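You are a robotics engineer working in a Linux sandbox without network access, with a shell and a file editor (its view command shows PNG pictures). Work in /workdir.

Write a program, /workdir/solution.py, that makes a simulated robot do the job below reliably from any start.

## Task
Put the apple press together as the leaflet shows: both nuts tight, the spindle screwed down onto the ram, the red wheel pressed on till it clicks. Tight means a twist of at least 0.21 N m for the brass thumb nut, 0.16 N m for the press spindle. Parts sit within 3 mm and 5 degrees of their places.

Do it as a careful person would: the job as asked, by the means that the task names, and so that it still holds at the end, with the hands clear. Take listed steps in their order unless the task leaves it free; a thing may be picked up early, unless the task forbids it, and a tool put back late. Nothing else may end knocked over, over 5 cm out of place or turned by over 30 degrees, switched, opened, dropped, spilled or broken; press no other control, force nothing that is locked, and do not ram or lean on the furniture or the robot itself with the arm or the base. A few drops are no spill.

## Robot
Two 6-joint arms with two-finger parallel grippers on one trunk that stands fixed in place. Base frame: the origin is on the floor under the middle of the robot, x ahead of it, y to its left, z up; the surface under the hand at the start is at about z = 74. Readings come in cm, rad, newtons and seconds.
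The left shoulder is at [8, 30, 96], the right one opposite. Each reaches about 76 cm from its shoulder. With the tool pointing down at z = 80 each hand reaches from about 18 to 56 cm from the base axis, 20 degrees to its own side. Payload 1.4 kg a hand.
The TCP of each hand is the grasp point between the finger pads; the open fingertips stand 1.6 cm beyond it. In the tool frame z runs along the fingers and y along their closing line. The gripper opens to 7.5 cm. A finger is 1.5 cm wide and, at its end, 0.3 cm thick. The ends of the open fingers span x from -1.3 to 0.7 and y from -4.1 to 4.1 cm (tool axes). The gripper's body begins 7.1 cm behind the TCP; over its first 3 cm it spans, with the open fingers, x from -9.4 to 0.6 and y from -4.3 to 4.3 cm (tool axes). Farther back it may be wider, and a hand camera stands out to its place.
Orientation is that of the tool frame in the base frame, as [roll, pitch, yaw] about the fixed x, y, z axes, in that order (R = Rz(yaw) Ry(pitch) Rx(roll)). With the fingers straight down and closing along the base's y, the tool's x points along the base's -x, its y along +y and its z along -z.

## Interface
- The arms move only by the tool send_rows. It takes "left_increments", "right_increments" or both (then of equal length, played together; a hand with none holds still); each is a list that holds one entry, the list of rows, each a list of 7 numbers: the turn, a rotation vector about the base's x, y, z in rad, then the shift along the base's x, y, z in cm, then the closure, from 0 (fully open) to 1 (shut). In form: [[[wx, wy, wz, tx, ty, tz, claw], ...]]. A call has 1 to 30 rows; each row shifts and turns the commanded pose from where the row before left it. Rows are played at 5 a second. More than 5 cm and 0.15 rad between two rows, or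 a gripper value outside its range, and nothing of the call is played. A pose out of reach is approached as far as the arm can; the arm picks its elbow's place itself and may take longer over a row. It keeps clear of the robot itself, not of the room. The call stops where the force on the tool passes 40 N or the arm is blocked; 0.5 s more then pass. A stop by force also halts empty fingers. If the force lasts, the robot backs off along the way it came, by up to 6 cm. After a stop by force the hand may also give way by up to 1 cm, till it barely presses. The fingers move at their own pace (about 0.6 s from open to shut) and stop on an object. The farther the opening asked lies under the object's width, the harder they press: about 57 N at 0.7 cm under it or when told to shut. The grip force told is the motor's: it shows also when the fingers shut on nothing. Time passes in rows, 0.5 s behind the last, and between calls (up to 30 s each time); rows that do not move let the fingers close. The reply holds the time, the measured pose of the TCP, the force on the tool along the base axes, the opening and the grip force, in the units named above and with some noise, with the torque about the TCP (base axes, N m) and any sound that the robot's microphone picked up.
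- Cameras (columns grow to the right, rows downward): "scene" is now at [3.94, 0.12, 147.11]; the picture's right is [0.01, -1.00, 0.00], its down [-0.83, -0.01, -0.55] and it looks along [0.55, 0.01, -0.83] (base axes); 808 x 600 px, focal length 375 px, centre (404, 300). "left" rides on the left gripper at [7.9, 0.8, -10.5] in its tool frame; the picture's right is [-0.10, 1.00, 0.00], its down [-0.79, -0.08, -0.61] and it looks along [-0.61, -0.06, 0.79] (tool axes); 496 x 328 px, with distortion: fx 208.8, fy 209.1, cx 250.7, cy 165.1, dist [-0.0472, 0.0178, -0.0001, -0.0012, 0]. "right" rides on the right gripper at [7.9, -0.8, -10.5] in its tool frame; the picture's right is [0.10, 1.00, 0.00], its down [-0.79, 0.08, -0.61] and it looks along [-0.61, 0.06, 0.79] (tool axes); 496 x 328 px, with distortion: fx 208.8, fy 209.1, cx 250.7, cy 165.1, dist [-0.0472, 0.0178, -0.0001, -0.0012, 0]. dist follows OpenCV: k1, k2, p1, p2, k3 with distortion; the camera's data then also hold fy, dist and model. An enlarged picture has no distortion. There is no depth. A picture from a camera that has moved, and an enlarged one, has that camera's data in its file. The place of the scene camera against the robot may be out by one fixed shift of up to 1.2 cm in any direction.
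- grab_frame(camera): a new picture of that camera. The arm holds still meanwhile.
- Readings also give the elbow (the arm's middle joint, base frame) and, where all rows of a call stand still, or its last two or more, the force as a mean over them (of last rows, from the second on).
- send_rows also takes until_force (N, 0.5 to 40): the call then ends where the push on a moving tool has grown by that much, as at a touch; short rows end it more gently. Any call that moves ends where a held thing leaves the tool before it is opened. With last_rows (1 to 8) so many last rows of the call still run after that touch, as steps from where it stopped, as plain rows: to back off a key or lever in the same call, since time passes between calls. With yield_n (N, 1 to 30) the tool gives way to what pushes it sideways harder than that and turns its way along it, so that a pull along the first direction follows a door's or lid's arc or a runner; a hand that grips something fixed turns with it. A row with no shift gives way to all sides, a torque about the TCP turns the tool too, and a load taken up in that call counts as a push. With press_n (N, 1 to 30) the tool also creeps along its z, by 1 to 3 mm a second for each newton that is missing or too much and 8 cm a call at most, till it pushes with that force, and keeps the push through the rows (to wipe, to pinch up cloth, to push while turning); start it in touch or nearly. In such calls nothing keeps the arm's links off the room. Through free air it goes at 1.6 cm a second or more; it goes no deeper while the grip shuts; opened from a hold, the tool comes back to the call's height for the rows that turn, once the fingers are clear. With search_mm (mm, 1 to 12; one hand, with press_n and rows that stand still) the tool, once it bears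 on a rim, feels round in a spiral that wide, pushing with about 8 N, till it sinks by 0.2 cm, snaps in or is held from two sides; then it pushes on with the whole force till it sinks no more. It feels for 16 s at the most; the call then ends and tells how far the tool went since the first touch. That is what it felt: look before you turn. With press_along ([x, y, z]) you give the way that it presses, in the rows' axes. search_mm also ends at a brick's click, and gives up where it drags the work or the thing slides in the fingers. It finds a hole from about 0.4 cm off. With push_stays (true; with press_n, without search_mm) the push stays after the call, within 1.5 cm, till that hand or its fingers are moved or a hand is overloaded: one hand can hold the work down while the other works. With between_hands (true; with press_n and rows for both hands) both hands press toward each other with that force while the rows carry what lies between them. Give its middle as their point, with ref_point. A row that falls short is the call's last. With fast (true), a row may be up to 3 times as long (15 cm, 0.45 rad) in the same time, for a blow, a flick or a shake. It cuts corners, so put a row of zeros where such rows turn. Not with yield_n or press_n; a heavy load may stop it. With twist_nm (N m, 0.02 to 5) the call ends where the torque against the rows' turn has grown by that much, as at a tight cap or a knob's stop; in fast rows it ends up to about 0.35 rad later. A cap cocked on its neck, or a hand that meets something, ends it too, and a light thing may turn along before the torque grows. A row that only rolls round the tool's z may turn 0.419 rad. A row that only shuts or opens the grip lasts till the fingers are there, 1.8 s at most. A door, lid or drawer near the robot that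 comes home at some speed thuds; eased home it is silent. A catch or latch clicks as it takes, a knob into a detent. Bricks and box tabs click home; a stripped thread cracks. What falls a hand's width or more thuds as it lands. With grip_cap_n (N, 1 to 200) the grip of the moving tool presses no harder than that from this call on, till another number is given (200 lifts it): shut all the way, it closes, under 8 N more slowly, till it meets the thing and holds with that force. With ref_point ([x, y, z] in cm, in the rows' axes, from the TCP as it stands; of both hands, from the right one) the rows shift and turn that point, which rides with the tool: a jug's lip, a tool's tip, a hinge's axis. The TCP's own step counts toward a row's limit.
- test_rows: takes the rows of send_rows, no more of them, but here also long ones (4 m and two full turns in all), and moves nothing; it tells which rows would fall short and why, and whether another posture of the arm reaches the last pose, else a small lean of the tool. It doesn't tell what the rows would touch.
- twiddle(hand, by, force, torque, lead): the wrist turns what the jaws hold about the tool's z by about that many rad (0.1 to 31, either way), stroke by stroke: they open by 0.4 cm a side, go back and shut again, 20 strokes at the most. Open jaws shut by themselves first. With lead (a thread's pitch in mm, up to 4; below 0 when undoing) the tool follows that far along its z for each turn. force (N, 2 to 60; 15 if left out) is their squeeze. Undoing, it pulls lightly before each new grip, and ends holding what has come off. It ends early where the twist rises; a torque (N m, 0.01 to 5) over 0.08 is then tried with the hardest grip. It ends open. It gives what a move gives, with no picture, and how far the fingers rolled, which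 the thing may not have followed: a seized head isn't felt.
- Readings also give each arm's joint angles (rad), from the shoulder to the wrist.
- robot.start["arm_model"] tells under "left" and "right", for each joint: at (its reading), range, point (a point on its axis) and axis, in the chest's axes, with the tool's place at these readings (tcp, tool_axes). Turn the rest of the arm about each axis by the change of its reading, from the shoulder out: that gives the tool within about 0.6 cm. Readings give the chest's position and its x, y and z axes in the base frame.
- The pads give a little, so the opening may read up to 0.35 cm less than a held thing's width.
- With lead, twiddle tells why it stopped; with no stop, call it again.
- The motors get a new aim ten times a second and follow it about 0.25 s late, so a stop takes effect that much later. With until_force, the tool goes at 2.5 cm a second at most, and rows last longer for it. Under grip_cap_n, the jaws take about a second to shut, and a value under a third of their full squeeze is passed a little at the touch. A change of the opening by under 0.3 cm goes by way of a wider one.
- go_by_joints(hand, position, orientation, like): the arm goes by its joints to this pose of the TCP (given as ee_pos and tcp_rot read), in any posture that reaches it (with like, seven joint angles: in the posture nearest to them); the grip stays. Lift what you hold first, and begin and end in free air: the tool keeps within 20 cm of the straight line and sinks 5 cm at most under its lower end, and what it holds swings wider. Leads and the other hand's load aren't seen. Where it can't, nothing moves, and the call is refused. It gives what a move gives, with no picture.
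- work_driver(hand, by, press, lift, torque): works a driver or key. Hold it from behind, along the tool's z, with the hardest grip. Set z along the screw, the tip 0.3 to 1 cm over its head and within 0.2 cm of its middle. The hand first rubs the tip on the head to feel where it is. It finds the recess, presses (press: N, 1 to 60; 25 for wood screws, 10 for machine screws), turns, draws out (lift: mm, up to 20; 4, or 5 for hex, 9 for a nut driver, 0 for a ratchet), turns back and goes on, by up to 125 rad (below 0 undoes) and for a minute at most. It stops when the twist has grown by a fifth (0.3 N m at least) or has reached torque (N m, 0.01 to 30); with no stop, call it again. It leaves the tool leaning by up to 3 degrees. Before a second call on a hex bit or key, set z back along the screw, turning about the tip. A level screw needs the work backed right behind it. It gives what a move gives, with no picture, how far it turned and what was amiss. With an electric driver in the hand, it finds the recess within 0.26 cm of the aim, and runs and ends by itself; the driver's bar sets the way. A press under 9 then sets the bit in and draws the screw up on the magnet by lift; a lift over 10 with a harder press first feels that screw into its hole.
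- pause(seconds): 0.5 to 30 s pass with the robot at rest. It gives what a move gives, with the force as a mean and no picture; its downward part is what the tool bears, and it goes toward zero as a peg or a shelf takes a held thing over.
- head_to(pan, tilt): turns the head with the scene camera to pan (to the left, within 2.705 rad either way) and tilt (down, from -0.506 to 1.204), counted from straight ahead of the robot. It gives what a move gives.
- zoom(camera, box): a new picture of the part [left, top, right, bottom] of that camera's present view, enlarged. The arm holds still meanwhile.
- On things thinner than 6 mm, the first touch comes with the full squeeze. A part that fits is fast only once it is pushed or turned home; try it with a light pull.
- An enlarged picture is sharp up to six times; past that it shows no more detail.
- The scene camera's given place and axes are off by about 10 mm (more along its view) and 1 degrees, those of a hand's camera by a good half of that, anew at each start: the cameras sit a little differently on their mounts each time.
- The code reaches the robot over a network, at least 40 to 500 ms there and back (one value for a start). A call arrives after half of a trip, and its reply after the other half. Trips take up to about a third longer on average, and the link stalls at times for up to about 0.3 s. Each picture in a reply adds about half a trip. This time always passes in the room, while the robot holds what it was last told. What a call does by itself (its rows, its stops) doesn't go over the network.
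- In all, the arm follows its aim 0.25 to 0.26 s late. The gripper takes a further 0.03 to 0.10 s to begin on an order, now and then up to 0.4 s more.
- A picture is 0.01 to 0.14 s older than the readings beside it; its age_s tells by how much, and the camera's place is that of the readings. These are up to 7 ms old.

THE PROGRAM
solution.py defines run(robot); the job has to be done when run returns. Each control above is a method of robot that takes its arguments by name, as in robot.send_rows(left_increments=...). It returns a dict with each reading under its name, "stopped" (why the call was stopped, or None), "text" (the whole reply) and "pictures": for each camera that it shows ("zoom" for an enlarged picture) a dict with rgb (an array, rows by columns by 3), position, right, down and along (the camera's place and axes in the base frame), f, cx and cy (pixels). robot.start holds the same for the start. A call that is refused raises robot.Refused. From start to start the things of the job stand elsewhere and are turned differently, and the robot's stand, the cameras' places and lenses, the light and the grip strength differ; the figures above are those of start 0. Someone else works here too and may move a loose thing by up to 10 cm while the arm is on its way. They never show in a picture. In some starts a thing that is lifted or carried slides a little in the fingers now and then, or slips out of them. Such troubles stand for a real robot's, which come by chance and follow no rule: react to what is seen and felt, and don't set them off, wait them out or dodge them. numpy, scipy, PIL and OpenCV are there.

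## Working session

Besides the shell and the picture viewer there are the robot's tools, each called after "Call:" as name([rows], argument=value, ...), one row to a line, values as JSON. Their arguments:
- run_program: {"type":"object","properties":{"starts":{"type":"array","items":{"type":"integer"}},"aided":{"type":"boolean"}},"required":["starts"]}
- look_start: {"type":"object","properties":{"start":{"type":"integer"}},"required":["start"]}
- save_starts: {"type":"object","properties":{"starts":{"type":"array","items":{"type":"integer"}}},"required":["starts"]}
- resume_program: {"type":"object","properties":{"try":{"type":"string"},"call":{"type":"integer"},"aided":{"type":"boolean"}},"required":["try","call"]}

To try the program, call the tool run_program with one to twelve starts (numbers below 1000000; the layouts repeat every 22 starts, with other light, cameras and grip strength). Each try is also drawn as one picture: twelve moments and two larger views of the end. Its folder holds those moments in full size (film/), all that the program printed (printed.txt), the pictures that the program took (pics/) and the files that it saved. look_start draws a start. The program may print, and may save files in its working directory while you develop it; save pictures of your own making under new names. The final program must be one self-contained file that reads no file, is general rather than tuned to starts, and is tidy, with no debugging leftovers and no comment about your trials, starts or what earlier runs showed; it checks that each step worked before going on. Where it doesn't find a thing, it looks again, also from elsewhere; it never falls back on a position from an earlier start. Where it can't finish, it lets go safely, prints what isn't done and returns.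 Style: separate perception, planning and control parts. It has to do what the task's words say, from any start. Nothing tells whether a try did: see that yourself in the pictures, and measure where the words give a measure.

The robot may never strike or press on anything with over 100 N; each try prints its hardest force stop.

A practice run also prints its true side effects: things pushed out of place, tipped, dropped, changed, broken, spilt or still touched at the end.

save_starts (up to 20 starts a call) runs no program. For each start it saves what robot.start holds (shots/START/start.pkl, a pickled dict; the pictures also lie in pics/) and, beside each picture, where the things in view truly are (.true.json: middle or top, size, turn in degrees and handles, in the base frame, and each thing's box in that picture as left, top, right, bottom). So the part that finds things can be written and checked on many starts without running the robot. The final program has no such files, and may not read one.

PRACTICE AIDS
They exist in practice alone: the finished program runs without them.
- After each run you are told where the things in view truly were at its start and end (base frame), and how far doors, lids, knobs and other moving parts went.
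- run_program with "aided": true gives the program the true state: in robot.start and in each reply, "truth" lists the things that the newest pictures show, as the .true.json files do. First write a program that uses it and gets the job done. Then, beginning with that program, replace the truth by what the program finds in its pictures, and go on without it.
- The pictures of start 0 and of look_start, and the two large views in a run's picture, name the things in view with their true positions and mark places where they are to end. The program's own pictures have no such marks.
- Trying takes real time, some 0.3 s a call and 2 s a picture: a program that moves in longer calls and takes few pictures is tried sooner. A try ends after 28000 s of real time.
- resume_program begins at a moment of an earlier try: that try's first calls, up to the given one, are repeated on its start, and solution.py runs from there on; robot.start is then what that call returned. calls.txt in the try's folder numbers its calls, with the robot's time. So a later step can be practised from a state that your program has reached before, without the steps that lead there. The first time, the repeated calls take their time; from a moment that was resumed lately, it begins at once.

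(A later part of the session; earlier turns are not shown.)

```bash
cd /workdir; cat src/95_job.py; cat dev/e22.py; cat dev/e30.py; cat sm.sh
```

```text
# =============================================================================
# The job
# =============================================================================

class Job:
    """Works through the seats in the leaflet's order: look, plan, act, and after a setback back off and look again."""

    HEAD_AIMS = ((0.0, 0.95), (0.08, 0.9), (-0.08, 1.0))
    PATIENCE, CLEARINGS = 12, 14

    def __init__(self, robot):
        self.rig, self.world = Rig(robot), World()
        self.sight, self.planner = Sight(self.rig, self.world), Planner(self.rig, self.world)
        self.survey, self.mover = Survey(self.sight), Mover(self.sight)
        self.handler = Handler(self.mover)
        self.fastener = Fastener(self.handler)
        self.seats, self.upset, self.stirred = [], False, False
        self.at_hand, self.clearings = set(), 0
        self.most_done, self.idle_steps = 0, 0

    def run(self):
        if any(self._attempt(self._get_ready, aim) for aim in self.HEAD_AIMS):
            self._work()
        self._finish()

    def _attempt(self, action, *arguments):
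        try:
            action(*arguments)
        except (Setback, self.rig.robot.Refused, np.linalg.LinAlgError) as setback:
            print(f"Setback: {setback}")
            self.upset = True
            return False
        return True

    def _work(self):
        while self.idle_steps < self.PATIENCE and (self.upset or not all(seat.done for seat in self.seats)):
            self._attempt(self._step)
            done = sum(int(seat.done) + int(seat.part is not None) for seat in self.seats)
            if done > self.most_done:
                self.most_done, self.idle_steps, self.planner.failed = done, 0, []
            self.idle_steps += 1

    def _finish(self):
        """Leave the hands empty and clear, look at the result and say what is wanting."""
        for _ in range(3):
            if self._attempt(self._clear_hands):
                break
        if self.seats:
            self._attempt(self._look_round)
        undone = [f"{seat.kind} ({'not fitted' if seat.part is None else 'not tight'})" for seat in self.seats if not seat.done]
        print("Not done: " + (", ".join(undone) or "everything") if undone or not self.seats else "The press is assembled.")

    # -- getting ready --------------------------------------------------------

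    def _get_ready(self, head_aim):
        if self.upset:
            self._clear_hands()
        else:
            self.mover.clear_the_view()
        self.survey.first(self.sight.aim_head(*head_aim))
        for arm in (self.rig.right, self.rig.left):
            self.mover.calibrate(arm)
        self._look_out()
        press = self.world.one("press")
        self.seats = self.planner.stave_order(stave_seats(press), self.world.all("stave")) + other_seats(press)

    # -- looking --------------------------------------------------------------

    def _clear_hands(self):
        """After a setback back off and set down what is held; then park both arms."""
        for arm in self.rig.arms if self.upset else ():
            self.handler.back_off(arm)
            if arm.held is not None:
                refuge = self.planner.refuge(arm)
                if refuge is None:
                    raise Setback(f"no place to set the {arm.held.kind} down")
                self.handler.put_away(arm, *refuge)
        for arm in sorted(self.rig.arms, key=lambda arm: arm.side * arm.q[0]):
            self.mover.park(arm)
        self.upset = False

    def _look_round(self):
        """Check the loose parts and those fitted last, and search the panorama for what is missing."""
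        recent = list(dict.fromkeys(seat.kind for seat in self.seats if seat.part is not None))[-2:]
        doubtful = [part for part in self.world.parts if not part.fitted or part.kind in recent]
        self.survey.refresh(doubtful, [(seat.kind, seat.where) for seat in self.seats if seat.kind in [*recent, self._next_seat().kind]])
        self._take_stock()

    def _look_out(self):
        """Search with the hand cameras, where the head camera cannot see, for what is still missing."""
        for arm, q, spots in self.mover.lookouts(self.survey.hidden_spots(), 5) if self.survey.missing() else ():
            self.mover.go(arm, q, FULL_WIDTH)
            self.sight.fix(arm, [self.sight.hand_view(arm)], [part for part in self.world.parts if part.kind in ("press", "rack")])
            self.survey.search([self.survey.clues_in(self.sight.hand_view(arm, spots, 6))])
            if not self.survey.missing():
                return

    def _take_stock(self):
        """Note which part sits in which seat."""
        for seat in self.seats:
            if seat.carrier and self.world.one(seat.carrier) and self.world.one(seat.carrier).fitted:
                seat.where[:2, 3] = self.world.one(seat.carrier).position[:2]
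            if seat.part not in self.world.parts:
                parts = self.world.loose() if self.rig.snapped or not seat.snaps else []
                seat.part, seat.tight = next((part for part in parts if seat.holds(part)), None), False
            if seat.part is not None:
                seat.part.fitted, seat.part.askew = True, False

    # -- one step -------------------------------------------------------------

    def _next_seat(self):
        return next((seat for seat in self.seats if not seat.done), self.seats[-1])

    def _seat_for(self, part):
        return next(seat for seat in self.seats if seat.kind == part.kind and seat.part is None)

    def _later(self, part):
        """Stand-ins for the parts that will be in the press when it is a part's turn."""
        before = self.seats[:self.seats.index(self._seat_for(part))]
        return [Part(seat.kind, seat.where) for seat in before if seat.part is None]

    def _step(self):
        if self.upset or self.stirred or self._next_seat().kind != "stave" or not self.survey.undisturbed():
            self._clear_hands()
            self._look_round()
            self._look_out()
        seat = self._next_seat()
        if seat.part is None:
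            clearing = self._clearing_move()
            self.stirred = clearing is not None
            self._carry_out(clearing or self._move_toward(seat))
        elif not seat.done:
            self._screw(seat)

    def _aside(self, part):
        return self.planner.aside(part, self._seat_for(part), self._later(part))

    def _clearing_move(self):
        """A move that brings a part within reach, or away from where the growing press would shut it in."""
        for part in self.world.loose():
            if part.kind != "stave" and part not in self.at_hand and self.clearings < self.CLEARINGS:
                move = self.planner.rake(part)
                if move is None and self.planner.shut_in(part, self._later(part)):
                    move = self._aside(part)
                if move is not None:
                    self.clearings, self.idle_steps = self.clearings + 1, 0
                    return move
                self.at_hand.add(part)
        return None

    def _move_toward(self, seat):
        parts = self.world.loose(seat.kind)
        parts = [part for part in parts if part.askew or tilt_of(part.pose) > 0.2] or parts
        if not parts:
            raise Setback(f"no {seat.kind} is to be found")
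        move = self.planner.next_move(parts, seat)
        if move is None or move.rating < self.planner.AWKWARD:
            blocker = self.planner.blocker(parts, seat)
            move = blocker and self._aside(blocker) or move
        if move is None:
            raise Setback(f"no way to get the {seat.kind} to its place")
        return move

    def _carry_out(self, move):
        self.planner.failed.append((move.arm, move.grasp))
        self.handler.pick(move)
        if isinstance(move.station, Stroke):
            self.handler.rake(move.arm, move.station, move.put)
            self.handler.place(move.arm, move.source, move.get)
        else:
            self.handler.place(move.arm, move.station, move.put)
        self._take_stock()
        if isinstance(move.station, Seat) and not move.part.fitted:
            move.part.askew = True
            raise Setback(f"the {move.part.kind} does not sit right")
        self.planner.failed.pop()

    def _screw(self, seat):
        sweep = self.planner.sweep(seat.part, seat)
        if sweep is None:
            raise Setback(f"no room to turn the {seat.kind}")
        self.fastener.screw(seat, sweep)


def run(robot):
    Job(robot).run()
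from e6 import *
import traceback
def clock(j): return 'call %d t %.0f'%(j.rig.robot.n,j.rig.robot.t)
def tell(m):

    g=m.grasp;print('PLAN',m.part.kind,m.arm.name,'w',g.width,'lean',g.lean,'pinch',apply(g.tool,PINCH).round(1),'early',m.put.early,'%.1f/%.1f'%(m.get.rating,m.put.rating),'from',m.part.position.round(1),'to',m.put.where[:3,3].round(1),'seat' if isinstance(m.station,Seat) else 'rake' if isinstance(m.station,Stroke) else 'table')
_reach=Handler.reach
def reach(self,arm,target,*a,**k):
    n=arm.rig.robot.n;_reach(self,arm,target,*a,**k)
    print('   reach',arm.rig.robot.n-n,sstep(arm.pose@pose(PINCH),target@pose(PINCH)),'F',arm.force,'w',arm.width)
Handler.reach=reach
_co=Job._carry_out
def co(self,m): tell(m);_co(self,m)
Job._carry_out=co
_step=Job._step
def step(self):
    self.k=getattr(self,'k',0)+1
    print('== STEP',self.k,self._next_seat().kind,clock(self),'real',time.strftime('%H:%M:%S'));pickle.dump(self,open('s%02d.pkl'%self.k,'wb'))
    _step(self)
Job._step=step
_pan=Sight.panorama
def pan(self,first=False):
    v=_pan(self,first)
    if not first: cv2.imwrite('pan_%03d.jpg'%NP[0],draw(v,[p for p in self.world.parts],self.bodies(),1,7));print(' panorama',NP[0])
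    return v
Sight.panorama=pan
_init=Setback.__init__
def init(self,*a):
    Exception.__init__(self,*a);print('!! SETBACK',a,[f.name for f in traceback.extract_stack()[-5:-1]])
Setback.__init__=init
_take=Rig.take
def take(self,reply):
    h=[l for l in reply['text'].splitlines() if l.startswith('heard')]
    if h: print('   ##',h)
    if reply.get('stopped'): print('   ## stopped',reply['stopped'])
    _take(self,reply)
Rig.take=take
def start_no(): return int(os.getcwd().split('start')[-1])
def ready(robot):
    j=Job(Counted(robot));ok=any(j._attempt(j._get_ready,a) for a in j.HEAD_AIMS)
    print('READY',ok,clock(j),'missing',j.survey.missing())
    for p in j.world.parts:
        if p.kind!='stave': print('  ',p.kind,p.position.round(1),round(yaw_of(p.pose)/DEG))
    return j
def run(robot):
    j=ready(robot)
    try: j._work();j._finish()
    except Exception: print(traceback.format_exc())
    print('END',clock(j));pickle.dump(j,open('end.pkl','wb'))
from e22 import *
def drop(j,part,rng,turn):
    P,H=j.planner,j.handler
    src=resting_place(part.kind,part.pose);obs=j.world.obstacles(part)
    opts=[(c.rating+g.merit-0.03*abs(g.lean+(48 if turn>30 else 35)),arm,g,c) for arm in j.rig.arms for g,c in P.choices(arm,part.kind,src,obs,[g for g in GRASPS[part.kind] if g.firm]).items()]
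    if not opts: return print('no grasp')
    _,arm,g,c=max(opts,key=lambda o:o[0])
    if c.rating<-1.2: return print('awkward')
    m=Transfer(arm,part,g,src,c,src,c);tell(m);H.pick(m)
    if turn:
        ws=j.world.resting_poses(part.kind);ws=ws[P._room(part.kind,ws,obs)>7]
        cands=[]
        for w in ws[rng.permutation(len(ws))[:40]]:
            for yaw in range(0,360,30):
                t=upright(*w[:3,3],yaw*DEG)@pose(Z*rng.uniform(3,6))@pose(rotation=rot(X*turn*DEG))@g.tool
                cands.append(t)
        qs,mg=arm.calibration.inverse(np.array(cands));qs=qs[mg>0.1];qs=qs[j.mover.space(arm).gaps(qs)>0.8]
        if len(qs): j.mover.go(arm,qs[0])
    else: arm.slide(Z*rng.uniform(0,3))
    print('DROP',part.kind,part.position.round(1),'tilt',tilt_of(part.pose)/DEG)
    j.world.parts.remove(part);arm.held=None;arm.set_width(6.5);arm.rise(6)
def run(robot):
    j=ready(robot);n=start_no();rng=np.random.default_rng(n)
    try:
        for k,part in enumerate(j.world.all('nut')+j.world.all('spindle')):
            turn=0 if part.kind=='spindle' else (0,45,85,85,70,100)[(2*n+k)%6]
            kind=part.kind
            try: drop(j,part,rng,turn)
            except Setback: j.upset=True
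            j._clear_hands();old=list(j.world.parts);j._look_round();j._look_out();j._clear_hands()
            new=[p for p in j.world.parts if p not in old and p.kind==kind]
            print('FOUND',[(p.kind,p.position.round(1),round(tilt_of(p.pose)/DEG),round(yaw_of(p.pose)/DEG)) for p in new],clock(j))
            for p in new[:1]:
                arm=min(j.rig.arms,key=lambda a:np.linalg.norm(a.chain.origin-p.position))
                for i,q in enumerate(j.mover.viewpoints(arm,p.bounds()[0],(20,24,17),2)):
                    j.mover.go(arm,q,FULL_WIDTH)
                    views=[j.sight.hand_view(arm,corners_of(p),3),j.sight.head_view(corners_of(p),3)]
                    pickle.dump((j,arm,p,views),open('ex_%d_%d.pkl'%(k,i),'wb'))
                    for v in views: snap(v,[p],j.sight.bodies(),'ex%d'%k)
    except Exception: print(traceback.format_exc())
    print('END',clock(j));pickle.dump(j,open('end.pkl','wb'))
#!/bin/bash
# summary of a run: steps compressed
for d in runs/$(printf %03d $1)_start${2:-*}; do echo "=== $d"; python3 - $d <<'PY'
import sys,re
L=open(sys.argv[1]+'/log.txt').read().splitlines();out=[];fx=0
for l in L:
    m=re.match(r' fix (\d+)',l)
    if m: fx=int(m.group(1))
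    if l.startswith('== STEP'): p=l.split();out.append('%s %s t%s f%d'%(p[2],' '.join(p[3:-6]),p[-3],fx))
    elif l.startswith('PLAN') and out: p=l.split();i=p.index('w');out[-1]+=' | %s %s w%s %s %s'%(p[1],p[i-1][0],p[i+1],p[i+3],p[p.index('from')-1])+(' TABLE' if p[-1]=='table' else '')
    elif l.startswith('   before dip') and out: out[-1]+=' .'
    elif l.startswith('  stroke') and out: out[-1]+=' '+l.split()[3]
    elif l.startswith('!!') and out: out[-1]+=' !!f%d '%fx+l[12:].split(',)')[0]+l.split(',')[-1]
    elif l.startswith('   ##') and out: out[-1]+=' #'+l[5:70]
    elif l.startswith('  search') and out: out[-1]+=' S:'+re.sub(r'array|np.float32','',l[9:])[:60]
    elif l.startswith(('READY','END','Not done','The press','Traceback')) or 'Error' in l: out.append(l[:200])
keep=[o for o in out if not re.fullmatch(r'\d+ stave t\S+ f\d+ \| stave \S \S+ \S+ \S+ \.',o)]
print('\n'.join(k[:420] for k in keep))
PY
done
```

```bash
cd /workdir; cat src/83_planner.py src/84_seats.py src/85_moves.py
```

```text
# =============================================================================
# Planning: which arm takes which part where, and with which grasp
# =============================================================================

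def best_of(moves):
    return max((move for move in moves if move is not None), key=lambda move: move.rating, default=None)


def favourites(choices, wheres, count=14):
    """The better half of the choices that also serve on the table in one of some poses, thinned out evenly."""
    ranked = sorted((grasp for grasp in choices if grasp.clears_table(wheres)), key=lambda grasp: -choices[grasp].rating - grasp.merit)
    ranked = ranked[:max(count, len(ranked) // 2)]
    return {grasp: choices[grasp] for grasp in ranked[::max(len(ranked) // count, 1)]}


class Planner:
    """Rates grasps by reach and room: 0 is at ease, -2 is awkward."""

    OTHER_WAY, REGRASP, AWKWARD = 0.5, 0.8, -2.3

    def __init__(self, rig, world):
        self.rig, self.world = rig, world
        self.eye = np.array(rig.robot.start["pictures"]["scene"]["position"])
        self.failed = []

    def _distrust(self, arm, grasp):
        """What a grasp loses for being like those that have failed."""
        return 0.4 * sum(arm is its_arm and grasp.width == its.width and abs(grasp.lean - its.lean) <= 10 for its_arm, its in self.failed)

    @staticmethod
    def _reach(arm, tools, offsets):
        """Joint angles for tool poses at some offsets, and the poses' ratings for reach alone."""
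        qs, margins = arm.calibration.inverse(np.array([pose(offset) @ tools for offset in offsets]))
        margin = margins.min(0)
        rating = -1.2 * ramp(margin, 0.25, 0) ** 2 - 0.05 * np.sum(qs[0, ..., 4:] ** 2, -1)
        return qs, np.where(margin > 0.015, rating, -np.inf)

    def _rate(self, space, tools, offsets, ratings):
        """Lowers the ratings of tool poses that lack room or reach at some offsets, to -inf for impossible ones."""
        qs, reach = self._reach(space.arm, tools, offsets)
        gap = np.where(np.isfinite(reach + ratings), np.inf, -1.0)
        for q in qs:
            alive = np.flatnonzero(gap > 0.05)
            if len(alive):
                gap[alive] = np.minimum(gap[alive], space.gaps(q[alive], floor=0.25))
        room = -1.5 * ramp(gap, 0.6, 0) ** 2 - 0.3 * ramp(gap, 2, 0)
        return np.where(gap > 0.05, np.minimum(reach + room, ratings), -np.inf)

    def _blindness(self, space, grasps, wheres):
        """What each grasp loses, at each pose of a stave about to enter, because the cameras would miss its foot."""
        arm, foot = space.arm, apply(wheres[0], SHAPES["stave"][0].corners[::2])
        tools = (wheres @ np.array([grasp.tool for grasp in grasps])[:, None]).reshape(-1, 4, 4)
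        links, radii = link_spheres(arm, arm.calibration.inverse(tools)[0])
        centres = np.concatenate([links, carry(tools, space.outline.points)], 1) - self.eye
        apart = np.sum(centres ** 2, -1, keepdims=True) - (centres @ unit(foot - self.eye).T) ** 2
        hidden = np.any(apart < np.append(radii, space.outline.radii)[:, None] ** 2, 1).mean(1).reshape(len(grasps), -1)
        seen = np.array([apply(inv(grasp.tool @ arm.camera.local), np.zeros(3)) for grasp in grasps])
        out_of_frame = ramp(arm.camera.centre[1] + arm.camera.f * seen[:, 1:2] / seen[:, 2:], 15, 0)
        level = ramp(np.abs([[grasp.lean] for grasp in grasps]), 40, 60)
        return hidden * (0.35 + 0.75 * level) + 0.25 * out_of_frame

    def choices(self, arm, kind, station, obstacles, grasps=None):
        """For each grasp that serves at a station: the best of the part's symmetric poses."""
        grasps = GRASPS[kind] if grasps is None else grasps
        wheres = station.where @ symmetries(kind, station.where)
        found = {}
        for width in {grasp.width for grasp in grasps}:
            alike = [grasp for grasp in grasps if grasp.width == width]
            tools = (wheres @ np.array([grasp.tool for grasp in alike])[:, None]).reshape(-1, 4, 4)
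            space = Space(arm, obstacles, width + station.room)
            ways = np.array([self._rate(space, tools, way, np.zeros(len(tools))) - self.OTHER_WAY * number
                             for number, way in enumerate(station.ways)])
            if kind == "stave" and isinstance(station, Seat):
                ways -= self._blindness(space, alike, pose(station.depth * Z) @ wheres).ravel()
            for early, cost in station.early:
                ratings = self._rate(space, tools, [early * Z], ways.max(0)).reshape(len(alike), -1) - cost
                for grasp, row, best_ways in zip(alike, ratings, ways.argmax(0).reshape(ratings.shape)):
                    k, rating = row.argmax(), row.max() - self._distrust(arm, grasp) / 2
                    if rating > (found[grasp].rating if grasp in found else -np.inf):
                        found[grasp] = Choice(rating, wheres[k], station.ways[best_ways[k]], early)
        return found

    def ease(self, kind, station, obstacles, grasps=None):
        """The best rating that any arm gets at a station; grasps may be given for each arm."""
        return max((choice.rating + grasp.merit for arm in self.rig.arms
                    for grasp, choice in self.choices(arm, kind, station, obstacles, grasps and grasps[arm]).items()), default=-9)

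    def direct(self, parts, station):
        """The best way to take one of some like parts to a station in one go, or None."""
        moves = []
        for arm in self.rig.arms:
            nearest = sorted(parts, key=lambda part: np.linalg.norm(part.position[:2] - arm.chain.origin[:2]))
            puts = self.choices(arm, parts[0].kind, station, self.world.obstacles(nearest[0]))
            for part in nearest[:5] if puts else ():
                source = resting_place(part.kind, part.pose)
                gets = self.choices(arm, part.kind, source, self.world.obstacles(part), list(puts))
                moves += [Transfer(arm, part, grasp, source, get, station, puts[grasp]) for grasp, get in gets.items()]
        return best_of(moves)

    def by_way_of(self, wheres, part, seat, later=()):
        """The best way to set a part down in one of some poses, from where it can go on to its seat, or None.

        Later bodies will stand in the way by the time that it goes on.
        """
        kind, source, now = part.kind, resting_place(part.kind, part.pose), self.world.obstacles(part)
        sample = wheres[0] @ symmetries(kind, wheres[0], 90 * DEG)
        gets = {arm: favourites(self.choices(arm, kind, source, now), sample) for arm in self.rig.arms}
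        puts = {arm: favourites(self.choices(arm, kind, seat, now + list(later)), sample) for arm in self.rig.arms}
        room = self._room(kind, wheres, now)
        detour = np.linalg.norm(wheres[:, :2, 3] - part.position[:2], axis=1) \
            + 2 * np.linalg.norm(wheres[:, :2, 3] - seat.where[:2, 3], axis=1)
        bonus = np.where(room > 2.5, 0.03 * room, -np.inf) - 0.003 * detour
        hope = self._hope(kind, wheres, gets) + np.maximum(self._hope(kind, wheres, puts), -6) + bonus
        moves = []
        for k in [k for k in np.argsort(-hope)[:24] if np.isfinite(hope[k]) and any(puts.values())]:
            station = resting_place(kind, wheres[k])
            move = best_of(Transfer(arm, part, grasp, source, gets[arm][grasp], station, put) for arm in self.rig.arms
                           for grasp, put in self.choices(arm, kind, station, now, list(gets[arm])).items())
            if move is not None:
                onward = [get.rating + grasp.merit + puts[arm][grasp].rating for arm in self.rig.arms
                          for grasp, get in self.choices(arm, kind, station, now + list(later), list(puts[arm])).items()]
                move.rating = 0.6 * move.rating + max(onward, default=-6) + bonus[k] - self.REGRASP
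                moves.append(move)
        return best_of(moves)

    @staticmethod
    def _room(kind, wheres, obstacles):
        """The free room round a part in each of some resting poses; a slot in the rack counts as roomy."""
        room = clearance(obstacles, carry(wheres, part_outline(kind).points[::3]), 0, 12)
        return np.where((wheres[:, 2, 3] > TABLE_TOP + 0.3) & (wheres[:, 2, 2] > 0.99), 12, room)

    def refuge(self, arm):
        """A station and a choice for setting down what an arm holds, just as it lies in the hand; None if there is none."""
        kind, obstacles, grasp = arm.held.kind, self.world.obstacles(), copy.copy(arm.grasp)
        grasp.tool = inv(arm.held.local)
        for wheres in (self.world.resting_poses(kind, rest) for rest in rests_of(kind)):
            room = self._room(kind, wheres, obstacles)
            hope = self._hope(kind, wheres, {arm: {grasp: Choice(0, None, None, 0)}}) + np.where(room > 2.5, 0.03 * room, -np.inf) \
                - 0.004 * np.linalg.norm(wheres[:, :2, 3] - arm.pose[:2, 3], axis=1)
            for k in [k for k in np.argsort(-hope)[:60] if np.isfinite(hope[k])]:
                station = resting_place(kind, wheres[k])
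                for choice in self.choices(arm, kind, station, obstacles, [grasp]).values():
                    return station, choice
        return None

    def _hope(self, kind, wheres, choices):
        """For each pose of a part, the best rating that some grasps might get there if nothing were in the way."""
        hope = np.full(len(wheres), -np.inf)
        turns = symmetries(kind, wheres[0], (30 if is_level(wheres[0]) else 90) * DEG)
        for arm, own in choices.items():
            for grasp, choice in own.items():
                usable = turns[[grasp.clears_table(wheres[:1] @ turn) for turn in turns]]
                if len(usable):
                    reach = self._reach(arm, wheres[:, None] @ usable @ grasp.tool, [0 * Z, 8 * Z])[1].max(1)
                    hope = np.maximum(hope, reach + choice.rating + grasp.merit)
        return hope

    def next_move(self, parts, seat):
        """The best next move toward a seat with one of some like parts, or None. A fallen one may first be laid otherwise."""
        kind, move = seat.kind, self.direct(parts, seat)
        if move is None or move.rating < self.AWKWARD:
            move = best_of([move] + [self.by_way_of(self.world.resting_poses(kind), part, seat) for part in parts[:2]])
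        if move is None and tilt_of(parts[0].pose) > 0.2:
            move = best_of(self.by_way_of(self.world.resting_poses(kind, rest), parts[0], seat)
                           for rest in FALLEN[kind] if abs(rest[2, 2]) < 0.5)
        return move

    def rake(self, part):
        """If a low part cannot well be taken where it is: the best next move toward raking it out with a stave, or None."""
        obstacles, staves = self.world.obstacles(part), self.world.loose("stave")
        fixed = [body for body in obstacles if body.fitted]
        if part.kind not in Stroke.FOOT_HEIGHTS or not staves or self.ease(part.kind, resting_place(part.kind, part.pose), fixed) > -1.4:
            return None
        ratings = {}
        for stroke in [Stroke(part, bearing * DEG, length) for bearing in range(0, 360, 15) for length in (5, 8)]:
            end = shifted(part.pose, stroke.shift)
            if stroke.is_clear(obstacles) and self.world.on_floor(end[None, :3, 3], 3)[0]:
                then = self.ease(part.kind, resting_place(part.kind, end), fixed)
                if then > -1.0:
                    ratings[stroke] = then + self.ease("stave", stroke, obstacles) - 0.02 * np.linalg.norm(stroke.shift)
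        return self.next_move(staves, max(ratings, key=ratings.get)) if ratings else None

    def blocker(self, parts, seat):
        """The loose part that most hinders filling a seat, if there is one."""
        def ease(*except_for):
            obstacles = self.world.obstacles(*parts, *except_for)
            return self.ease(seat.kind, seat, obstacles) \
                + max(self.ease(seat.kind, resting_place(seat.kind, part.pose), obstacles) for part in parts[:2])

        spots = np.array([seat.where[:2, 3]] + [part.position[:2] for part in parts[:2]])
        near = [other for other in self.world.obstacles(*parts) if not other.fitted and other.kind != "stave"
                and np.linalg.norm(spots - other.position[:2], axis=1).min() < 28]
        needed = ease() + 0.7
        gains = {other: ease(other) for other in near}
        return max((other for other in near if gains[other] > needed), key=gains.get, default=None)

    def shut_in(self, part, later):
        """Whether a part would be much harder to take once some later bodies stand in the press."""
        source, now = resting_place(part.kind, part.pose), self.world.obstacles(part)
        then = self.ease(part.kind, source, now + later)
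        return then < -0.9 and self.ease(part.kind, source, now) > then + 0.3

    def aside(self, part, seat, later):
        """The best way to set a part down where it is out of the way of the work, or None."""
        wheres = self.world.resting_poses(part.kind)
        offsets = wheres[:, :2, 3] - self.world.one("press").position[:2]
        apart = np.linalg.norm(wheres[:, :2, 3] - part.position[:2], axis=1) > 10
        return self.by_way_of(wheres[apart & (offsets[:, 1] < -23)], part, seat, later)

    def sweep(self, part, seat):
        """The best way to turn a part clockwise on its seat, stroke by stroke, or None."""
        step, count = 4 * DEG, 90
        wheres = np.array([seat.where @ upright(0, 0, 0, -k * step) for k in range(count)])
        sweeps = []
        for arm, grasp in itertools.product(self.rig.arms, TURNING_GRASPS[part.kind]):
            space = Space(arm, self.world.obstacles(part), grasp.width + Sweep.ROOM)
            ratings = np.tile(self._rate(space, wheres @ grasp.tool, [0 * Z, (seat.thread.travel + 1) * Z], np.zeros(count)), 2)
            for first, length in itertools.product(range(count), range(8, 40)):
                rating = 0.07 * length + ratings[first:first + length + 1].min() + grasp.merit
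                if np.isfinite(rating):
                    sweeps.append(Sweep(rating, arm, grasp, wheres[first], length * step))
        return best_of(sweeps)

    def stave_order(self, seats, staves):
        """The order in which to fill the pockets: the one that can best be filled last is taken out first."""
        fixed = [body for body in self.world.obstacles() if body.fitted]
        usable = {}
        for arm in self.rig.arms:
            nearest = min(staves, key=lambda stave: np.linalg.norm(stave.position - arm.chain.origin))
            usable[arm] = list(self.choices(arm, "stave", resting_place("stave", nearest.pose), fixed)) or None
        stand_ins = {seat: Part("stave", seat.where) for seat in seats}
        order = []
        while stand_ins:
            order.insert(0, max(stand_ins, key=lambda seat: self.ease(
                "stave", seat, fixed + [part for other, part in stand_ins.items() if other is not seat], usable)))
            del stand_ins[order[0]]
        return order


# =============================================================================
# Planning: where each part belongs
# =============================================================================

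class Thread:
    """A screw thread: its pitch and travel, the twist (N m) to tighten it by, and a grip (N) that slips not far above that."""

    def __init__(self, pitch, travel, twist, grip):
        self.pitch, self.travel, self.twist, self.grip = pitch, travel, twist, grip


THREADS = {"nut": Thread(0.125, 0.75, 0.36, 38), "spindle": Thread(0.4, 1.65, 0.3, 28)}


class Seat(Station):
    """A part's place in the press. It may lie on the axis of another part, its carrier."""

    def __init__(self, kind, where, depth, within, ways=None, room=0.8, early=((0.0, 0.0),), carrier=None):
        ways = ways or [[(depth + 2.5) * Z], [(depth + 1.5) * Z - 2 * X]]
        super().__init__(kind, where, [[(depth + 0.8) * Z] + way for way in ways], room, early, depth, within)
        self.thread, self.snaps, self.carrier = THREADS.get(kind), kind == "wheel", carrier
        self.part, self.tight = None, False

    @property
    def done(self):
        return self.part is not None and (self.tight or self.thread is None)

    def holds(self, part):
        """Whether a part sits here, if only loosely on the thread."""
        offset = part.position - self.where[:3, 3]
        yaw = wrap(yaw_of(part.pose) - yaw_of(self.where), PERIODS[self.kind]) if self.kind in self.TURNS else 0
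        return part.kind == self.kind and np.linalg.norm(offset[:2]) < 0.4 and tilt_of(part.pose) < 4 * DEG and abs(yaw) < 3.5 * DEG \
            and -0.5 < offset[2] < 0.27 + (self.thread.travel + 0.1 if self.thread else 0)


def stave_seats(press):
    seats = []
    for number in range(12):
        where = press.pose @ upright(0, 0, 0, number * 30 * DEG) @ pose((POCKET_RADIUS, 0, POCKET_FLOOR))
        ways = [[1.2 * where[:3, 0] + height * Z for height in (3.4, 11.5)], [3.4 * Z - 3.5 * where[:3, 0]]]
        seats.append(Seat("stave", where, RING_TOP - POCKET_FLOOR, 0.07, ways, 0.4, ((0, 0), (0.7, 0.15), (1.2, 0.4), (1.5, 0.8))))
    return seats


def other_seats(press):
    """The seats of all parts but the staves, in the leaflet's order."""
    def at(height, y=0.0, yaw=0.0):
        return press.pose @ upright(0, y, height, yaw)

    stave_top = POCKET_FLOOR + STAVE_LENGTH
    spindle_tip = RING_TOP + RAM_HEIGHT + 0.1
    wheel_foot = spindle_tip + HEX_TOP + 0.2
    return [Seat("black hoop", at(RING_TOP), stave_top - RING_TOP, 0.07, early=((0, 0), (0.7, 0.2), (1.5, 0.5), (2.5, 1.0))),
            Seat("flanged hoop", at(stave_top - 1.4), 1.4, 0.07),
            Seat("ram", at(RING_TOP), stave_top + 0.2 - RING_TOP, 0.1, early=((0, 0), (0.6, 0.4))),
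            Seat("beam", at(POST_TOP, yaw=90 * DEG), STUD_TOP - POST_TOP, 0.06, early=((0, 0), (0.6, 0.3), (1.2, 0.7))),
            *[Seat("nut", at(POST_TOP + BEAM_HEIGHT, side * POST_Y), STUD_TOP - POST_TOP - BEAM_HEIGHT, 0.06,
                   early=((THREADS["nut"].travel, 0),)) for side in (-1, 1)],
            Seat("spindle", at(spindle_tip), POST_TOP + BUSH_TOP - spindle_tip, 0.08,
                 early=((THREADS["spindle"].travel, 0),), carrier="beam"),
            Seat("wheel", at(wheel_foot), spindle_tip + PIN_TOP - wheel_foot, 0.06, carrier="spindle")]


# =============================================================================
# Control: moves through free air, and getting to know the arms
# =============================================================================

class Mover:
    """Moves the arms along clear routes."""

    def __init__(self, sight):
        self.sight, self.rig, self.world = sight, sight.rig, sight.world

    @staticmethod
    def parking(arm):
        return np.array([arm.side * 1.3, 0, 1.3, 1.2, 0, 0])

    def space(self, arm, width=0.0):
        load = None if arm.held is None else part_outline(arm.held.kind).moved(arm.held.local)
        return Space(arm, self.world.obstacles(), max(width, arm.width), load, self.rig.other(arm))

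    def clear_the_view(self):
        """Raise both hands from where they start and swing them to the sides."""
        rows = {arm: arm.rows_to([arm.chain.inverse(shifted(arm.command, 9 * Z))[0], self.parking(arm)]) for arm in self.rig.arms}
        stopped = self.rig.play(rows)
        if stopped:
            raise Setback(f"the arms were stopped: {stopped}")

    def park(self, arm):
        if np.abs(arm.q - self.parking(arm)).max() > 0.1:
            self._travel(arm, self.parking(arm))

    def go(self, arm, target, width=None):
        """Go to a tool pose or to joint angles with the other arm out of the way; on the way, open to a width."""
        self.park(self.rig.other(arm))
        if np.ndim(target) == 2:
            target, margin = arm.calibration.inverse(target)
            if margin < -0.02:
                raise Setback(f"out of reach for the {arm.name} arm")
        self._travel(arm, target, width)

    def _travel(self, arm, goal, width=None):
        path = self.space(arm).route(arm.q, goal)
        if path is None:
            raise Setback(f"no clear way for the {arm.name} arm")
        stopped = arm.travel(path, width)
        if stopped:
            raise Setback(f"the {arm.name} arm was stopped: {stopped}")

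    def viewpoints(self, arm, point, distances, count):
        """Joint angles from which the hand camera looks at a point, as different from each other as may be."""
        bearing = np.arctan2(*(point - arm.chain.origin)[1::-1])
        tools = []
        for turn, lean, roll, distance in itertools.product((0, -25, 25, -50, 50), (20, 0, 35, 50), (0, -30, 30), distances):
            rotation = tool_rotation(bearing + turn * DEG, lean * DEG, roll * DEG) @ arm.camera.local[:3, :3]
            if rotation[2, 2] < -0.3:
                tools.append(pose(point - distance * rotation[:, 2], rotation) @ inv(arm.camera.local))
        qs, margins = arm.calibration.inverse(np.array(tools))
        qs = qs[margins > 0.12]
        qs = qs[self.space(arm).gaps(qs) > 2.9] if len(qs) else qs
        chosen = list(qs[:1])
        while 0 < len(chosen) < min(count, len(qs)):
            chosen.append(qs[np.linalg.norm(qs[:, None] - np.array(chosen), axis=-1).min(1).argmax()])
        return chosen

    def lookouts(self, spots, count):
        """Arms, their joint angles and the spots in view, such that the hand cameras see most of some spots."""
        options = []
        for arm in self.rig.arms:
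            tools = [pose((x, arm.side * y, TABLE_TOP + z), tool_rotation(-arm.side * turn * DEG, lean * DEG))
                     for x, y, z, turn, lean in itertools.product((40, 49, 58), (8, 18, 28, 38), (17, 26), (0, 30, 60, 85), (-5, 15, 35))]
            qs, margins = arm.calibration.inverse(np.array(tools))
            qs = qs[margins > 0.12]
            for q in qs[self.space(arm).gaps(qs) > 2.9]:
                camera = arm.calibration.forward(q) @ arm.camera.local
                x, y, depth = apply(inv(camera), spots).T
                seen = (np.abs(x) < 0.9 * depth) & (y > -0.65 * depth) & (y < 0.1 * depth) & (depth < 42)
                seen[seen] = self.sight.unhidden(camera[:3, 3], spots[seen])
                options.append((arm, q, seen))
        weights = np.ones(len(spots))
        for _ in range(count):
            arm, q, seen = options.pop(int(np.argmax([weights @ option[2] for option in options])))
            weights[seen] *= 0.25
            if seen.any():
                yield arm, q, spots[seen]

    def calibrate(self, arm):
        """Measure how the camera sits on the hand, then learn the arm's errors from views of the press."""
        self._measure_mount(arm)
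        press = self.world.one("press")
        good = 0
        for q in self.viewpoints(arm, press.position + 7 * Z, (30, 26, 36), 7):
            self.go(arm, q)
            landmarks = [part for part in self.world.parts if part.kind in ("press", "rack")]
            good += self.sight.fix(arm, [self.sight.hand_view(arm, corners_of(press), 2)], landmarks).good
            if good == 4:
                return
        if good < 2:
            raise Setback(f"the {arm.name} hand's camera does not find the press")

    def _measure_mount(self, arm):
        spots = [pose((x, arm.side * y, TABLE_TOP + z), tool_rotation(0, -12 * DEG))
                 for z in (13, 18) for x, y in ((30, 52), (36, 55), (34, 45), (38, 38))]
        qs, margins = arm.calibration.inverse(np.array(spots))
        for number, q in enumerate(qs[(margins > 0.05) & (self.space(arm).gaps(qs) > 2.9)]):
            self.go(arm, q, FULL_WIDTH)
            if number == 0:
                view = self.sight.hand_view(arm)
                arm.camera.balance(view, view.on_plane(view.size * grid((0.1, 0.9), (0.25, 0.6), 0.05)[:, :2], TABLE_TOP))
            if self.sight.fit_mount(arm):
                arm.set_width(3.0)
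                self.sight.fit_mount(arm)
                return
        raise Setback(f"the {arm.name} hand's camera does not find its fingers")
```

```bash
cd /workdir; cat src/87_handling.py src/88_fastening.py
```

```text
# =============================================================================
# Control: picking up, lining up and letting go
# =============================================================================

class Unseen(Setback):
    """The fingers hold something, but the cameras do not find it there."""


def spread_about(body, point, turn, shift):
    """Covariance of a body that may turn about a point of its parent's frame, and shift."""
    lever = np.eye(6)
    lever[3:, :3] = np.cross(np.eye(3), body.local[:3, 3] - point).T
    return lever @ spread(turn, shift) @ lever.T


def between_pads(in_hand, grasp):
    """The pads centre a part between them and align it; the rest of its pose stays as it was."""
    off = step_between(pose(PINCH), in_hand @ grasp.tool @ pose(PINCH)) * (0, 1, 0, 1, 0, 1)
    return stepped(pose(PINCH), off) @ pose(-PINCH) @ inv(grasp.tool)


class Handler:
    """Handles single parts, watching with the hand camera and the head camera."""

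    TRIALS = ((0, 0), (-0.14, 0), (0, 0), (0.14, 0), (-0.26, 0.06), (0.26, -0.06), (-0.06, -0.14), (0.06, 0.14))
    SNAP_PUSHES = (3, 5, 8, 12, 16)

    def __init__(self, mover):
        self.mover, self.sight, self.rig, self.world = mover, mover.sight, mover.rig, mover.world

    def look(self, arm, part, also=(), border=2.0, **options):
        """Fit the hand and a part to both cameras' views of that part and of some more points."""
        points = np.vstack([corners_of(part), *also])
        views = [self.sight.hand_view(arm, points, border), self.sight.head_view(points, border)]
        landmarks = [other for other in self.world.obstacles(part) if other.kind != "leaflet"
                     and np.linalg.norm(other.position[:2] - part.position[:2]) < 22]
        return self.sight.fix(arm, views, landmarks, [part], **options).good

    def check(self, arm, stopped=None):
        """Make sure that the fingers still hold what they held, and that the last move was not stopped."""
        part = arm.held
        if part is not None and arm.width < arm.hold_width - min(0.15 + 0.12 * arm.hold_width, 0.5):
            if arm.width > 0.15:
                arm.hold_width = arm.width
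                raise Setback(f"the {part.kind} is slipping in the fingers")
            self.world.parts.remove(part)
            arm.held = None
            raise Setback(f"the {part.kind} slipped out of the fingers")
        if stopped:
            raise Setback(f"the {arm.name} arm was stopped: {stopped}")

    def reach(self, arm, target, within=0.15, shift=1.0):
        """Bring the fingertips to their place along a straight line, by the readings alone."""
        trim = np.zeros(6)
        for attempt in range(5):
            wanting = arm.error(target, PINCH)
            miss = max(np.linalg.norm(wanting[3:]), 8 * np.linalg.norm(wanting[:3]))
            if miss < within + 0.02 * attempt:
                break
            if miss > 0.7 and attempt < 2:
                self.check(arm, arm.slide_to(target, shift))
            else:
                goal = arm.angles_for(target)
                self.check(arm, arm.settle_to(goal + arm.resting(goal) + trim))
                trim += np.clip(0.45 * (goal - arm.q), -0.3 * DEG, 0.3 * DEG)

    # -- picking up and letting go --------------------------------------------

    def _close_in(self, arm, part, tool, way, width):
        """Come down over a part along a way, finding the part anew at each point of it."""
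        self.mover.go(arm, shifted(part.pose @ tool, way[-1]), width)
        arm.anchor()
        for offset in way[::-1]:
            self.reach(arm, shifted(part.pose @ tool, offset), 0.8, 2.0)
            if part.tumbles and self.sight.lies_otherwise(part, self.sight.hand_view(arm, corners_of(part), 2.5)):
                raise Setback(f"the {part.kind} lies otherwise than it seemed")
            part.cov = resting_spread(part, 0.1, 1.5) if part.kind == "stave" else resting_spread(part, 0.4, 3)
            if not self.look(arm, part):
                self.world.parts.remove(part)
                raise Setback(f"the {part.kind} is not where it was")
        self.reach(arm, shifted(part.pose @ tool, way[0]), 0.3)

    def pick(self, move):
        """Take a part from where it rests and lift it."""
        arm, part, grasp, way = move.arm, move.part, move.grasp, move.get.way
        part.local = move.get.where
        self._close_in(arm, part, grasp.tool, way, grasp.width + move.source.room)
        self.reach(arm, part.pose @ grasp.tool, 0.17, 0.7)
        in_hand = inv(arm.pose) @ part.pose
        arm.shut(grasp.width)
        print('   closed',arm.width,grasp.width)
        if not -0.2 < grasp.width - arm.width < 0.25 + 0.12 * grasp.width:
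            arm.set_width(grasp.width + move.source.room)
            raise Setback(f"the fingers did not close on the {part.kind}")
        self._take(arm, part, grasp, in_hand)
        self.check(arm, arm.slide(way[0], 0.7))
        if part.position[2] < move.get.where[2, 3] + way[0][2] / 2:
            raise Setback(f"the {part.kind} does not come up")

    @staticmethod
    def _take(arm, part, grasp, in_hand):
        part.parent, part.local, part.askew = arm.hand, between_pads(in_hand, grasp), False
        part.cov = spread_about(part, PINCH, (1, 2.5, 1), (0.2, 0.06, 0.2))
        arm.held, arm.grasp, arm.hold_width, arm.hold_seen = part, grasp, arm.width, (part.local, part.cov)

    def release(self, arm, rise):
        """Let go, opening as far as there is room, and rise clear."""
        part = arm.held
        part.attach(None)
        arm.held = None
        arm.relax()
        way_up = arm.angles_for(np.array([shifted(arm.pose, Z * height) for height in (0, rise / 2)]))
        rooms = [room for room in (2.4, 1.6, 1.1, 0.7)
                 if Space(arm, self.world.obstacles(part), arm.grasp.width + room).gaps(way_up, 1).min() > 0.2]
        arm.set_width(arm.grasp.width + max(rooms, default=0.45))
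        self.check(arm, arm.slide(rise * Z, 0.8))

    def back_off(self, arm):
        """After a setback: rise clear of the work. A part that is stuck fast is let go where it is."""
        arm.anchor()
        self.check(arm)
        for _ in range(3):
            if self.mover.space(arm).gaps(arm.q[None])[0] > 1.5:
                return
            height = arm.pose[2, 3]
            self.check(arm, arm.rise(3.5))
            if arm.held is not None and arm.pose[2, 3] < height + 0.8:
                arm.held.askew = True
                self.release(arm, 4)

    # -- lining up and fitting ------------------------------------------------

    def watch(self, arm, goal):
        """See how the held part lies in the hand and against its goal; what this view leaves open stays as seen on the way."""
        part, (local, cov) = arm.held, arm.hold_seen
        self.check(arm)
        before = part, local, cov + spread_about(part, PINCH, (0.5, 0.8, 0.5), 0.08)
        for turn, shift in (((0.7, 4, 0.7), (0.5, 0.06, 0.5)), ((2, 15, 2), (1.0, 0.1, 1.0))):
            part.local = between_pads(part.local, arm.grasp)
            part.cov = spread_about(part, PINCH, turn, shift)
            if self.look(arm, part, [goal[:3, 3]], before=before):
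                return
        raise Unseen(f"the {part.kind} is not seen in the hand")

    @staticmethod
    def offset(arm, goal):
        """The turn and shift that the held part still needs to reach a goal."""
        return step_between(arm.held.pose, goal)

    def bring(self, arm, where, within=0.3, shift=1.0):
        self.reach(arm, where @ inv(arm.held.local), within, shift)

    def carry(self, arm, put):
        """Carry the held part along a station's way, looking at each point of it."""
        self.mover.go(arm, shifted(put.where, put.way[-1]) @ inv(arm.held.local))
        for offset in put.way[:0:-1]:
            self.bring(arm, shifted(put.where, offset), 0.6)
            self.watch(arm, shifted(put.where, put.way[0]))
            arm.hold_seen = arm.held.local, arm.held.cov
            self._check_room(arm, [shifted(put.where, offset) for offset in (put.way[0], put.early * Z)])

    def _check_room(self, arm, wheres):
        """Make sure that the hand can bring its part to some poses, the way the part now lies in it."""
        qs, margins = arm.calibration.inverse(np.array(wheres) @ inv(arm.held.local))
        print('   room',margins,Space(arm, self.world.obstacles(), arm.width).gaps(qs, 0.25))
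        if margins.min() < -0.03 or Space(arm, self.world.obstacles(), arm.width).gaps(qs, 0.25).min() < -0.25:
            raise Setback(f"the {arm.held.kind} has shifted too far in the fingers")

    @staticmethod
    def drift(arm):
        """How the held part moves for each cm that the shoulder alone lowers it."""
        motion = arm.slopes(arm.q, arm.held.local[:3, 3])[3:, 1]
        return motion / -motion[2]

    def wanting(self, arm, entry):
        """The turn and the sideways shift by which the shoulder alone would miss the entry."""
        step = self.offset(arm, entry)
        step[3:] += self.drift(arm) * step[5]
        return step

    def line_up(self, arm, entry, station, tries=5):
        """With the wrist alone, bring the held part where the shoulder would lower it onto the entry.

        Gives the number of corrections made.
        """
        weights = np.array([1 / (3 * DEG), 1 / (3 * DEG), 2 / station.turn, 50, 50, 1.5])
        trim = np.zeros(6)
        for attempt in range(tries):
            wanting = self.wanting(arm, entry)
            if np.linalg.norm(wanting[3:5]) < station.within and abs(wanting[2]) < station.turn:
                return attempt
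            slopes = arm.slopes(arm.q, arm.held.local[:3, 3])[:, 3:]
            slopes[3:5] += np.outer(self.drift(arm)[:2], slopes[5])
            goal = arm.read + np.append(np.zeros(3), np.linalg.lstsq(slopes * weights[:, None], wanting * weights, rcond=None)[0])
            self.check(arm, arm.shake_to(goal + arm.resting(goal) + trim))
            trim[3:] += (goal - arm.read)[3:] / (attempt + 1.5)
        return tries

    def hover(self, arm, entry, station, height=0.8):
        """Hold the part just above an entry, lined up with it as the cameras tell."""
        for _ in range(3):
            self.bring(arm, shifted(entry, -height * self.drift(arm)), 0.3)
            self.watch(arm, entry)
            wanting = self.wanting(arm, entry)
            if np.linalg.norm(wanting[3:5]) < 0.4 and np.linalg.norm(wanting[:3]) < 2 * DEG and self.offset(arm, entry)[5] < -0.3:
                break
        if self.line_up(arm, entry, station):
            self.watch(arm, entry)
            self.line_up(arm, entry, station)

    def dip(self, arm, depth):
        """Lower the held part by the shoulder alone."""
        shoulder = np.eye(6)[1]
        change = shoulder * depth / -arm.slopes(arm.q, arm.held.local[:3, 3])[5, 1]
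        aim = arm.read + arm.resting(arm.q) + shoulder * arm.FRICTION
        self.check(arm, arm.play([aim + change * share for share in np.linspace(0, 1, int(depth / 0.3) + 2)]))

    def snap(self, arm, goal):
        """Push the held part straight down, harder and harder; gives whether it was heard to snap home."""
        q, point = arm.angles_for(shifted(goal, 0.4 * Z) @ inv(arm.held.local)) - arm.q + arm.read, arm.held.local[:3, 3]
        for push in self.SNAP_PUSHES:
            if self.rig.snapped or push > 8 and self.offset(arm, goal)[5] < -0.7:
                break
            self.check(arm, arm.play([q + arm.resting(q) + arm.yielding(q, -push * Z, point)] * 3))
            print('   push',push,self.offset(arm,goal)[3:],self.rig.snapped)
        self.check(arm, arm.relax())
        return self.rig.snapped

    def enter(self, arm, station, put):
        """Get the held part into its place; where it lands on the rim, try again a little to one side."""
        outward = unit((arm.held.position - arm.camera.position) * (1, 1, 0))
        for along, across in self.TRIALS:
            entry = shifted(put.where, station.depth * Z + along * outward + across * np.cross(Z, outward))
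            self.hover(arm, entry, station)
            print('   before dip',self.wanting(arm,entry)[3:5],self.offset(arm,entry)[:3]/DEG,'h %.2f'%-self.offset(arm,entry)[5])
            if np.linalg.norm(self.wanting(arm, entry)[3:5]) > 0.3 or self.offset(arm, entry)[5] > -0.1:
                continue
            self.rig.snapped = False
            self.dip(arm, 1.6 - self.offset(arm, entry)[5])
            print('   after dip',self.offset(arm,entry)[3:],self.offset(arm,entry)[:3]/DEG)
            if self.snap(arm, put.where) if station.snaps \
                    else self.offset(arm, entry)[5] > 0.45 and self.lower(arm, shifted(put.where, put.early * Z)):
                return
        raise Setback(f"the {arm.held.kind} does not go into its place")

    def lower(self, arm, where):
        """Lower the held part; where it sticks, shake it and push a little harder. Gives whether it got there."""
        for beyond in (0.3, 1.2):
            self.check(arm, arm.slide_to(shifted(where, -beyond * Z) @ inv(arm.held.local), 0.5))
            print('   lowered',self.offset(arm,where)[3:],self.offset(arm,where)[:3]/DEG)
            if self.offset(arm, where)[5] < -0.5:
                self.check(arm, arm.shake_to(arm.aim))
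            if self.offset(arm, where)[5] > -0.25 or np.linalg.norm(self.offset(arm, where)[3:5]) > 0.6:
                break
        return self.offset(arm, where)[5] > -0.5

    def place(self, arm, station, put):
        """Put the held part down at a station, and see how it has come to rest."""
        part, goal = arm.held, put.where
        self.carry(arm, put)
        if station.depth:
            self.enter(arm, station, put)
        else:
            self.bring(arm, shifted(goal, 1.5 * Z))
            with contextlib.suppress(Unseen):
                self.watch(arm, goal)
            self.lower(arm, goal)
        self.release(arm, 5 if part.kind == "stave" else 4)
        self._inspect(arm, part, shifted(goal, station.thread.travel * Z) if station.thread else goal)

    def put_away(self, arm, station, put):
        """Set the held part down after a setback; if the cameras do not find it in the hand, open just above its place."""
        try:
            self.place(arm, station, put)
        except Unseen:
            part = arm.held
            self.bring(arm, shifted(put.where, 0.4 * Z))
            self.release(arm, 5)
            self.world.parts.remove(part)

    def rake(self, arm, stroke, put):
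        """Push a low part along the table with the held stave."""
        above = shifted(put.where, stroke.LIFT * Z)
        self.mover.go(arm, above @ inv(arm.held.local))
        self.bring(arm, above, 0.5)
        self.watch(arm, put.where)
        self.bring(arm, above, 0.3)
        self.bring(arm, put.where, 0.25, 0.7)
        self.check(arm, arm.slide_to(shifted(put.where, stroke.push) @ inv(arm.held.local), 0.5))
        stroke.part.local = shifted(stroke.part.pose, stroke.shift)
        self.check(arm, arm.slide(stroke.LIFT * Z - 0.5 * unit(stroke.push)))

    def _inspect(self, arm, part, goal):
        """Find a part that has just been let go, at its goal or where the fingers had it."""
        for part.local, part.cov in ((goal, spread((1.5, 1.5, 2), (0.15, 0.15, 0.6))), (part.local, spread(4, (0.4, 0.4, 1)))):
            if self.look(arm, part, ends=part.ends()):
                print('   INSPECT',part.kind,step_between(goal,part.pose)[:3]/DEG,step_between(goal,part.pose)[3:])
                return part.found_near(goal)
        self.world.parts.remove(part)
        raise Setback(f"the {part.kind} is not where it was put")


# =============================================================================
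# Control: screwing parts down
# =============================================================================

class Fastener:
    """Turns nuts and the spindle. The tool leans, so each stroke swings the whole hand round the thread's axis."""

    FRICTION_TWIST, FIRST_TWIST, SEATED, LIFT = 0.15, 0.25, 0.3, 0.8

    def __init__(self, handler):
        self.handler, self.mover, self.rig = handler, handler.mover, handler.rig

    @staticmethod
    def _arc(arm, tool, axis, angle, drop, step):
        """Aims that swing a tool pose round an upright axis; neither the tool nor a joint turns by more than a step in a row."""
        shares = np.linspace(0, 1, 120)
        qs = arm.angles_for(np.array([shifted(turned(tool, Z * angle * k, axis), -Z * drop * k) for k in shares]))
        travel = np.cumsum(np.append(0, np.maximum(np.abs(np.diff(qs, axis=0)).max(1), abs(angle) * shares[1])))
        chosen = np.searchsorted(travel, np.linspace(0, travel[-1], int(travel[-1] / step) + 2)[1:] - 1e-9)
        return arm.aims_along(qs[np.maximum(chosen, 0)])

    def _height(self, arm, seat):
        """How far a part on its thread stands above its seat."""
        part = seat.part
        for _ in range(2):
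            self.handler.check(arm, arm.relax())
            part.cov = spread((0.4, 0.4, 20 if PERIODS[part.kind] else 0), (0.06, 0.06, 0.2))
            if self.handler.look(arm, part):
                return part.position[2] - seat.where[2, 3]
        raise Setback(f"the {part.kind} is not seen on its thread")

    def screw(self, seat, sweep):
        """Screw a part that rests on its thread down till it is tight."""
        arm, part, thread, width = sweep.arm, seat.part, seat.thread, sweep.grasp.width + sweep.ROOM
        drop, stiff = thread.pitch * sweep.angle / (2 * np.pi), False

        def start():
            return pose(part.position, sweep.where[:3, :3]) @ sweep.grasp.tool

        self.mover.go(arm, shifted(start(), 2.5 * Z), width)
        arm.anchor()
        for stroke in range(int(1.5 * thread.travel / drop) + 8):
            if stroke % 3 == 0 or stiff:
                height = self._height(arm, seat)
                print('  stroke',stroke,'height %.2f'%height,'yaw %.0f'%(yaw_of(part.pose)/DEG))
            self.handler.reach(arm, start(), 0.35, 0.7)
            first = arm.pose
            try:
                self._grip(arm, part, thread)
                if height < self.SEATED and (stiff or height < -0.05):
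                    seat.tight = self._tighten(arm, part, thread, sweep.angle, drop)
                    stiff = False
                else:
                    stiff = self._spin(arm, part, sweep.angle, drop, height < drop + self.SEATED)
            finally:
                arm.set_width(width, grip_cap_n=200)
            angle = -step_between(first, arm.pose)[2]
            height -= drop * angle / sweep.angle
            part.local = shifted(part.pose @ upright(0, 0, 0, -angle), (seat.where[2, 3] + max(height, 0) - part.position[2]) * Z)
            if seat.tight:
                return self.handler.check(arm, arm.rise(3))
            back = self._arc(arm, shifted(turned(start(), -Z * angle, part.position), self.LIFT * Z), part.position, angle, 0, 8 * DEG)
            self.handler.check(arm, arm.play(back + back[-1:] * 2))
        raise Setback(f"the {part.kind} does not get tight")

    @staticmethod
    def _grip(arm, part, thread):
        arm.shut(3.1, grip_cap_n=thread.grip)
        if not 2.4 < arm.width < 3.4:
            raise Setback(f"the fingers did not close on the {part.kind}")

    def _spin(self, arm, part, angle, drop, near_the_end):
        """One stroke; gives whether it met a resistance."""
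        first=arm.pose
        aims = self._arc(arm, arm.pose, part.position, -angle, drop + 0.05, (5 if near_the_end else 7.5) * DEG)
        stopped = arm.play(aims, twist_nm=self.FIRST_TWIST) if near_the_end else arm.play(aims)
        print('     spin %.0f Tz %.2f'%(-step_between(first,arm.pose)[2]/DEG,arm.torque[2]),arm.force,'w',arm.width,(apply(arm.pose,PINCH)-part.position).round(2),stopped)
        if stopped:
            arm.anchor()
        return bool(stopped)

    def _tighten(self, arm, part, thread, angle, drop):
        """One stroke in short steps; gives whether the twist has reached its mark."""
        first=arm.pose
        for aim in self._arc(arm, arm.pose, part.position, -angle, drop / 2, 4 * DEG):
            self.handler.check(arm, arm.play([aim]))
            twist = arm.torque[2] + np.cross(arm.pose[:3, 3] - part.position, arm.force)[2] / 100
            print('     %.0f Tz %.2f %.2f'%(-step_between(first,arm.pose)[2]/DEG,arm.torque[2],twist),arm.force,'w',arm.width,(apply(arm.pose,PINCH)-part.position).round(2))
            if twist > thread.twist + self.FRICTION_TWIST:
                break
        arm.relax()
        return twist > thread.twist + self.FRICTION_TWIST
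```

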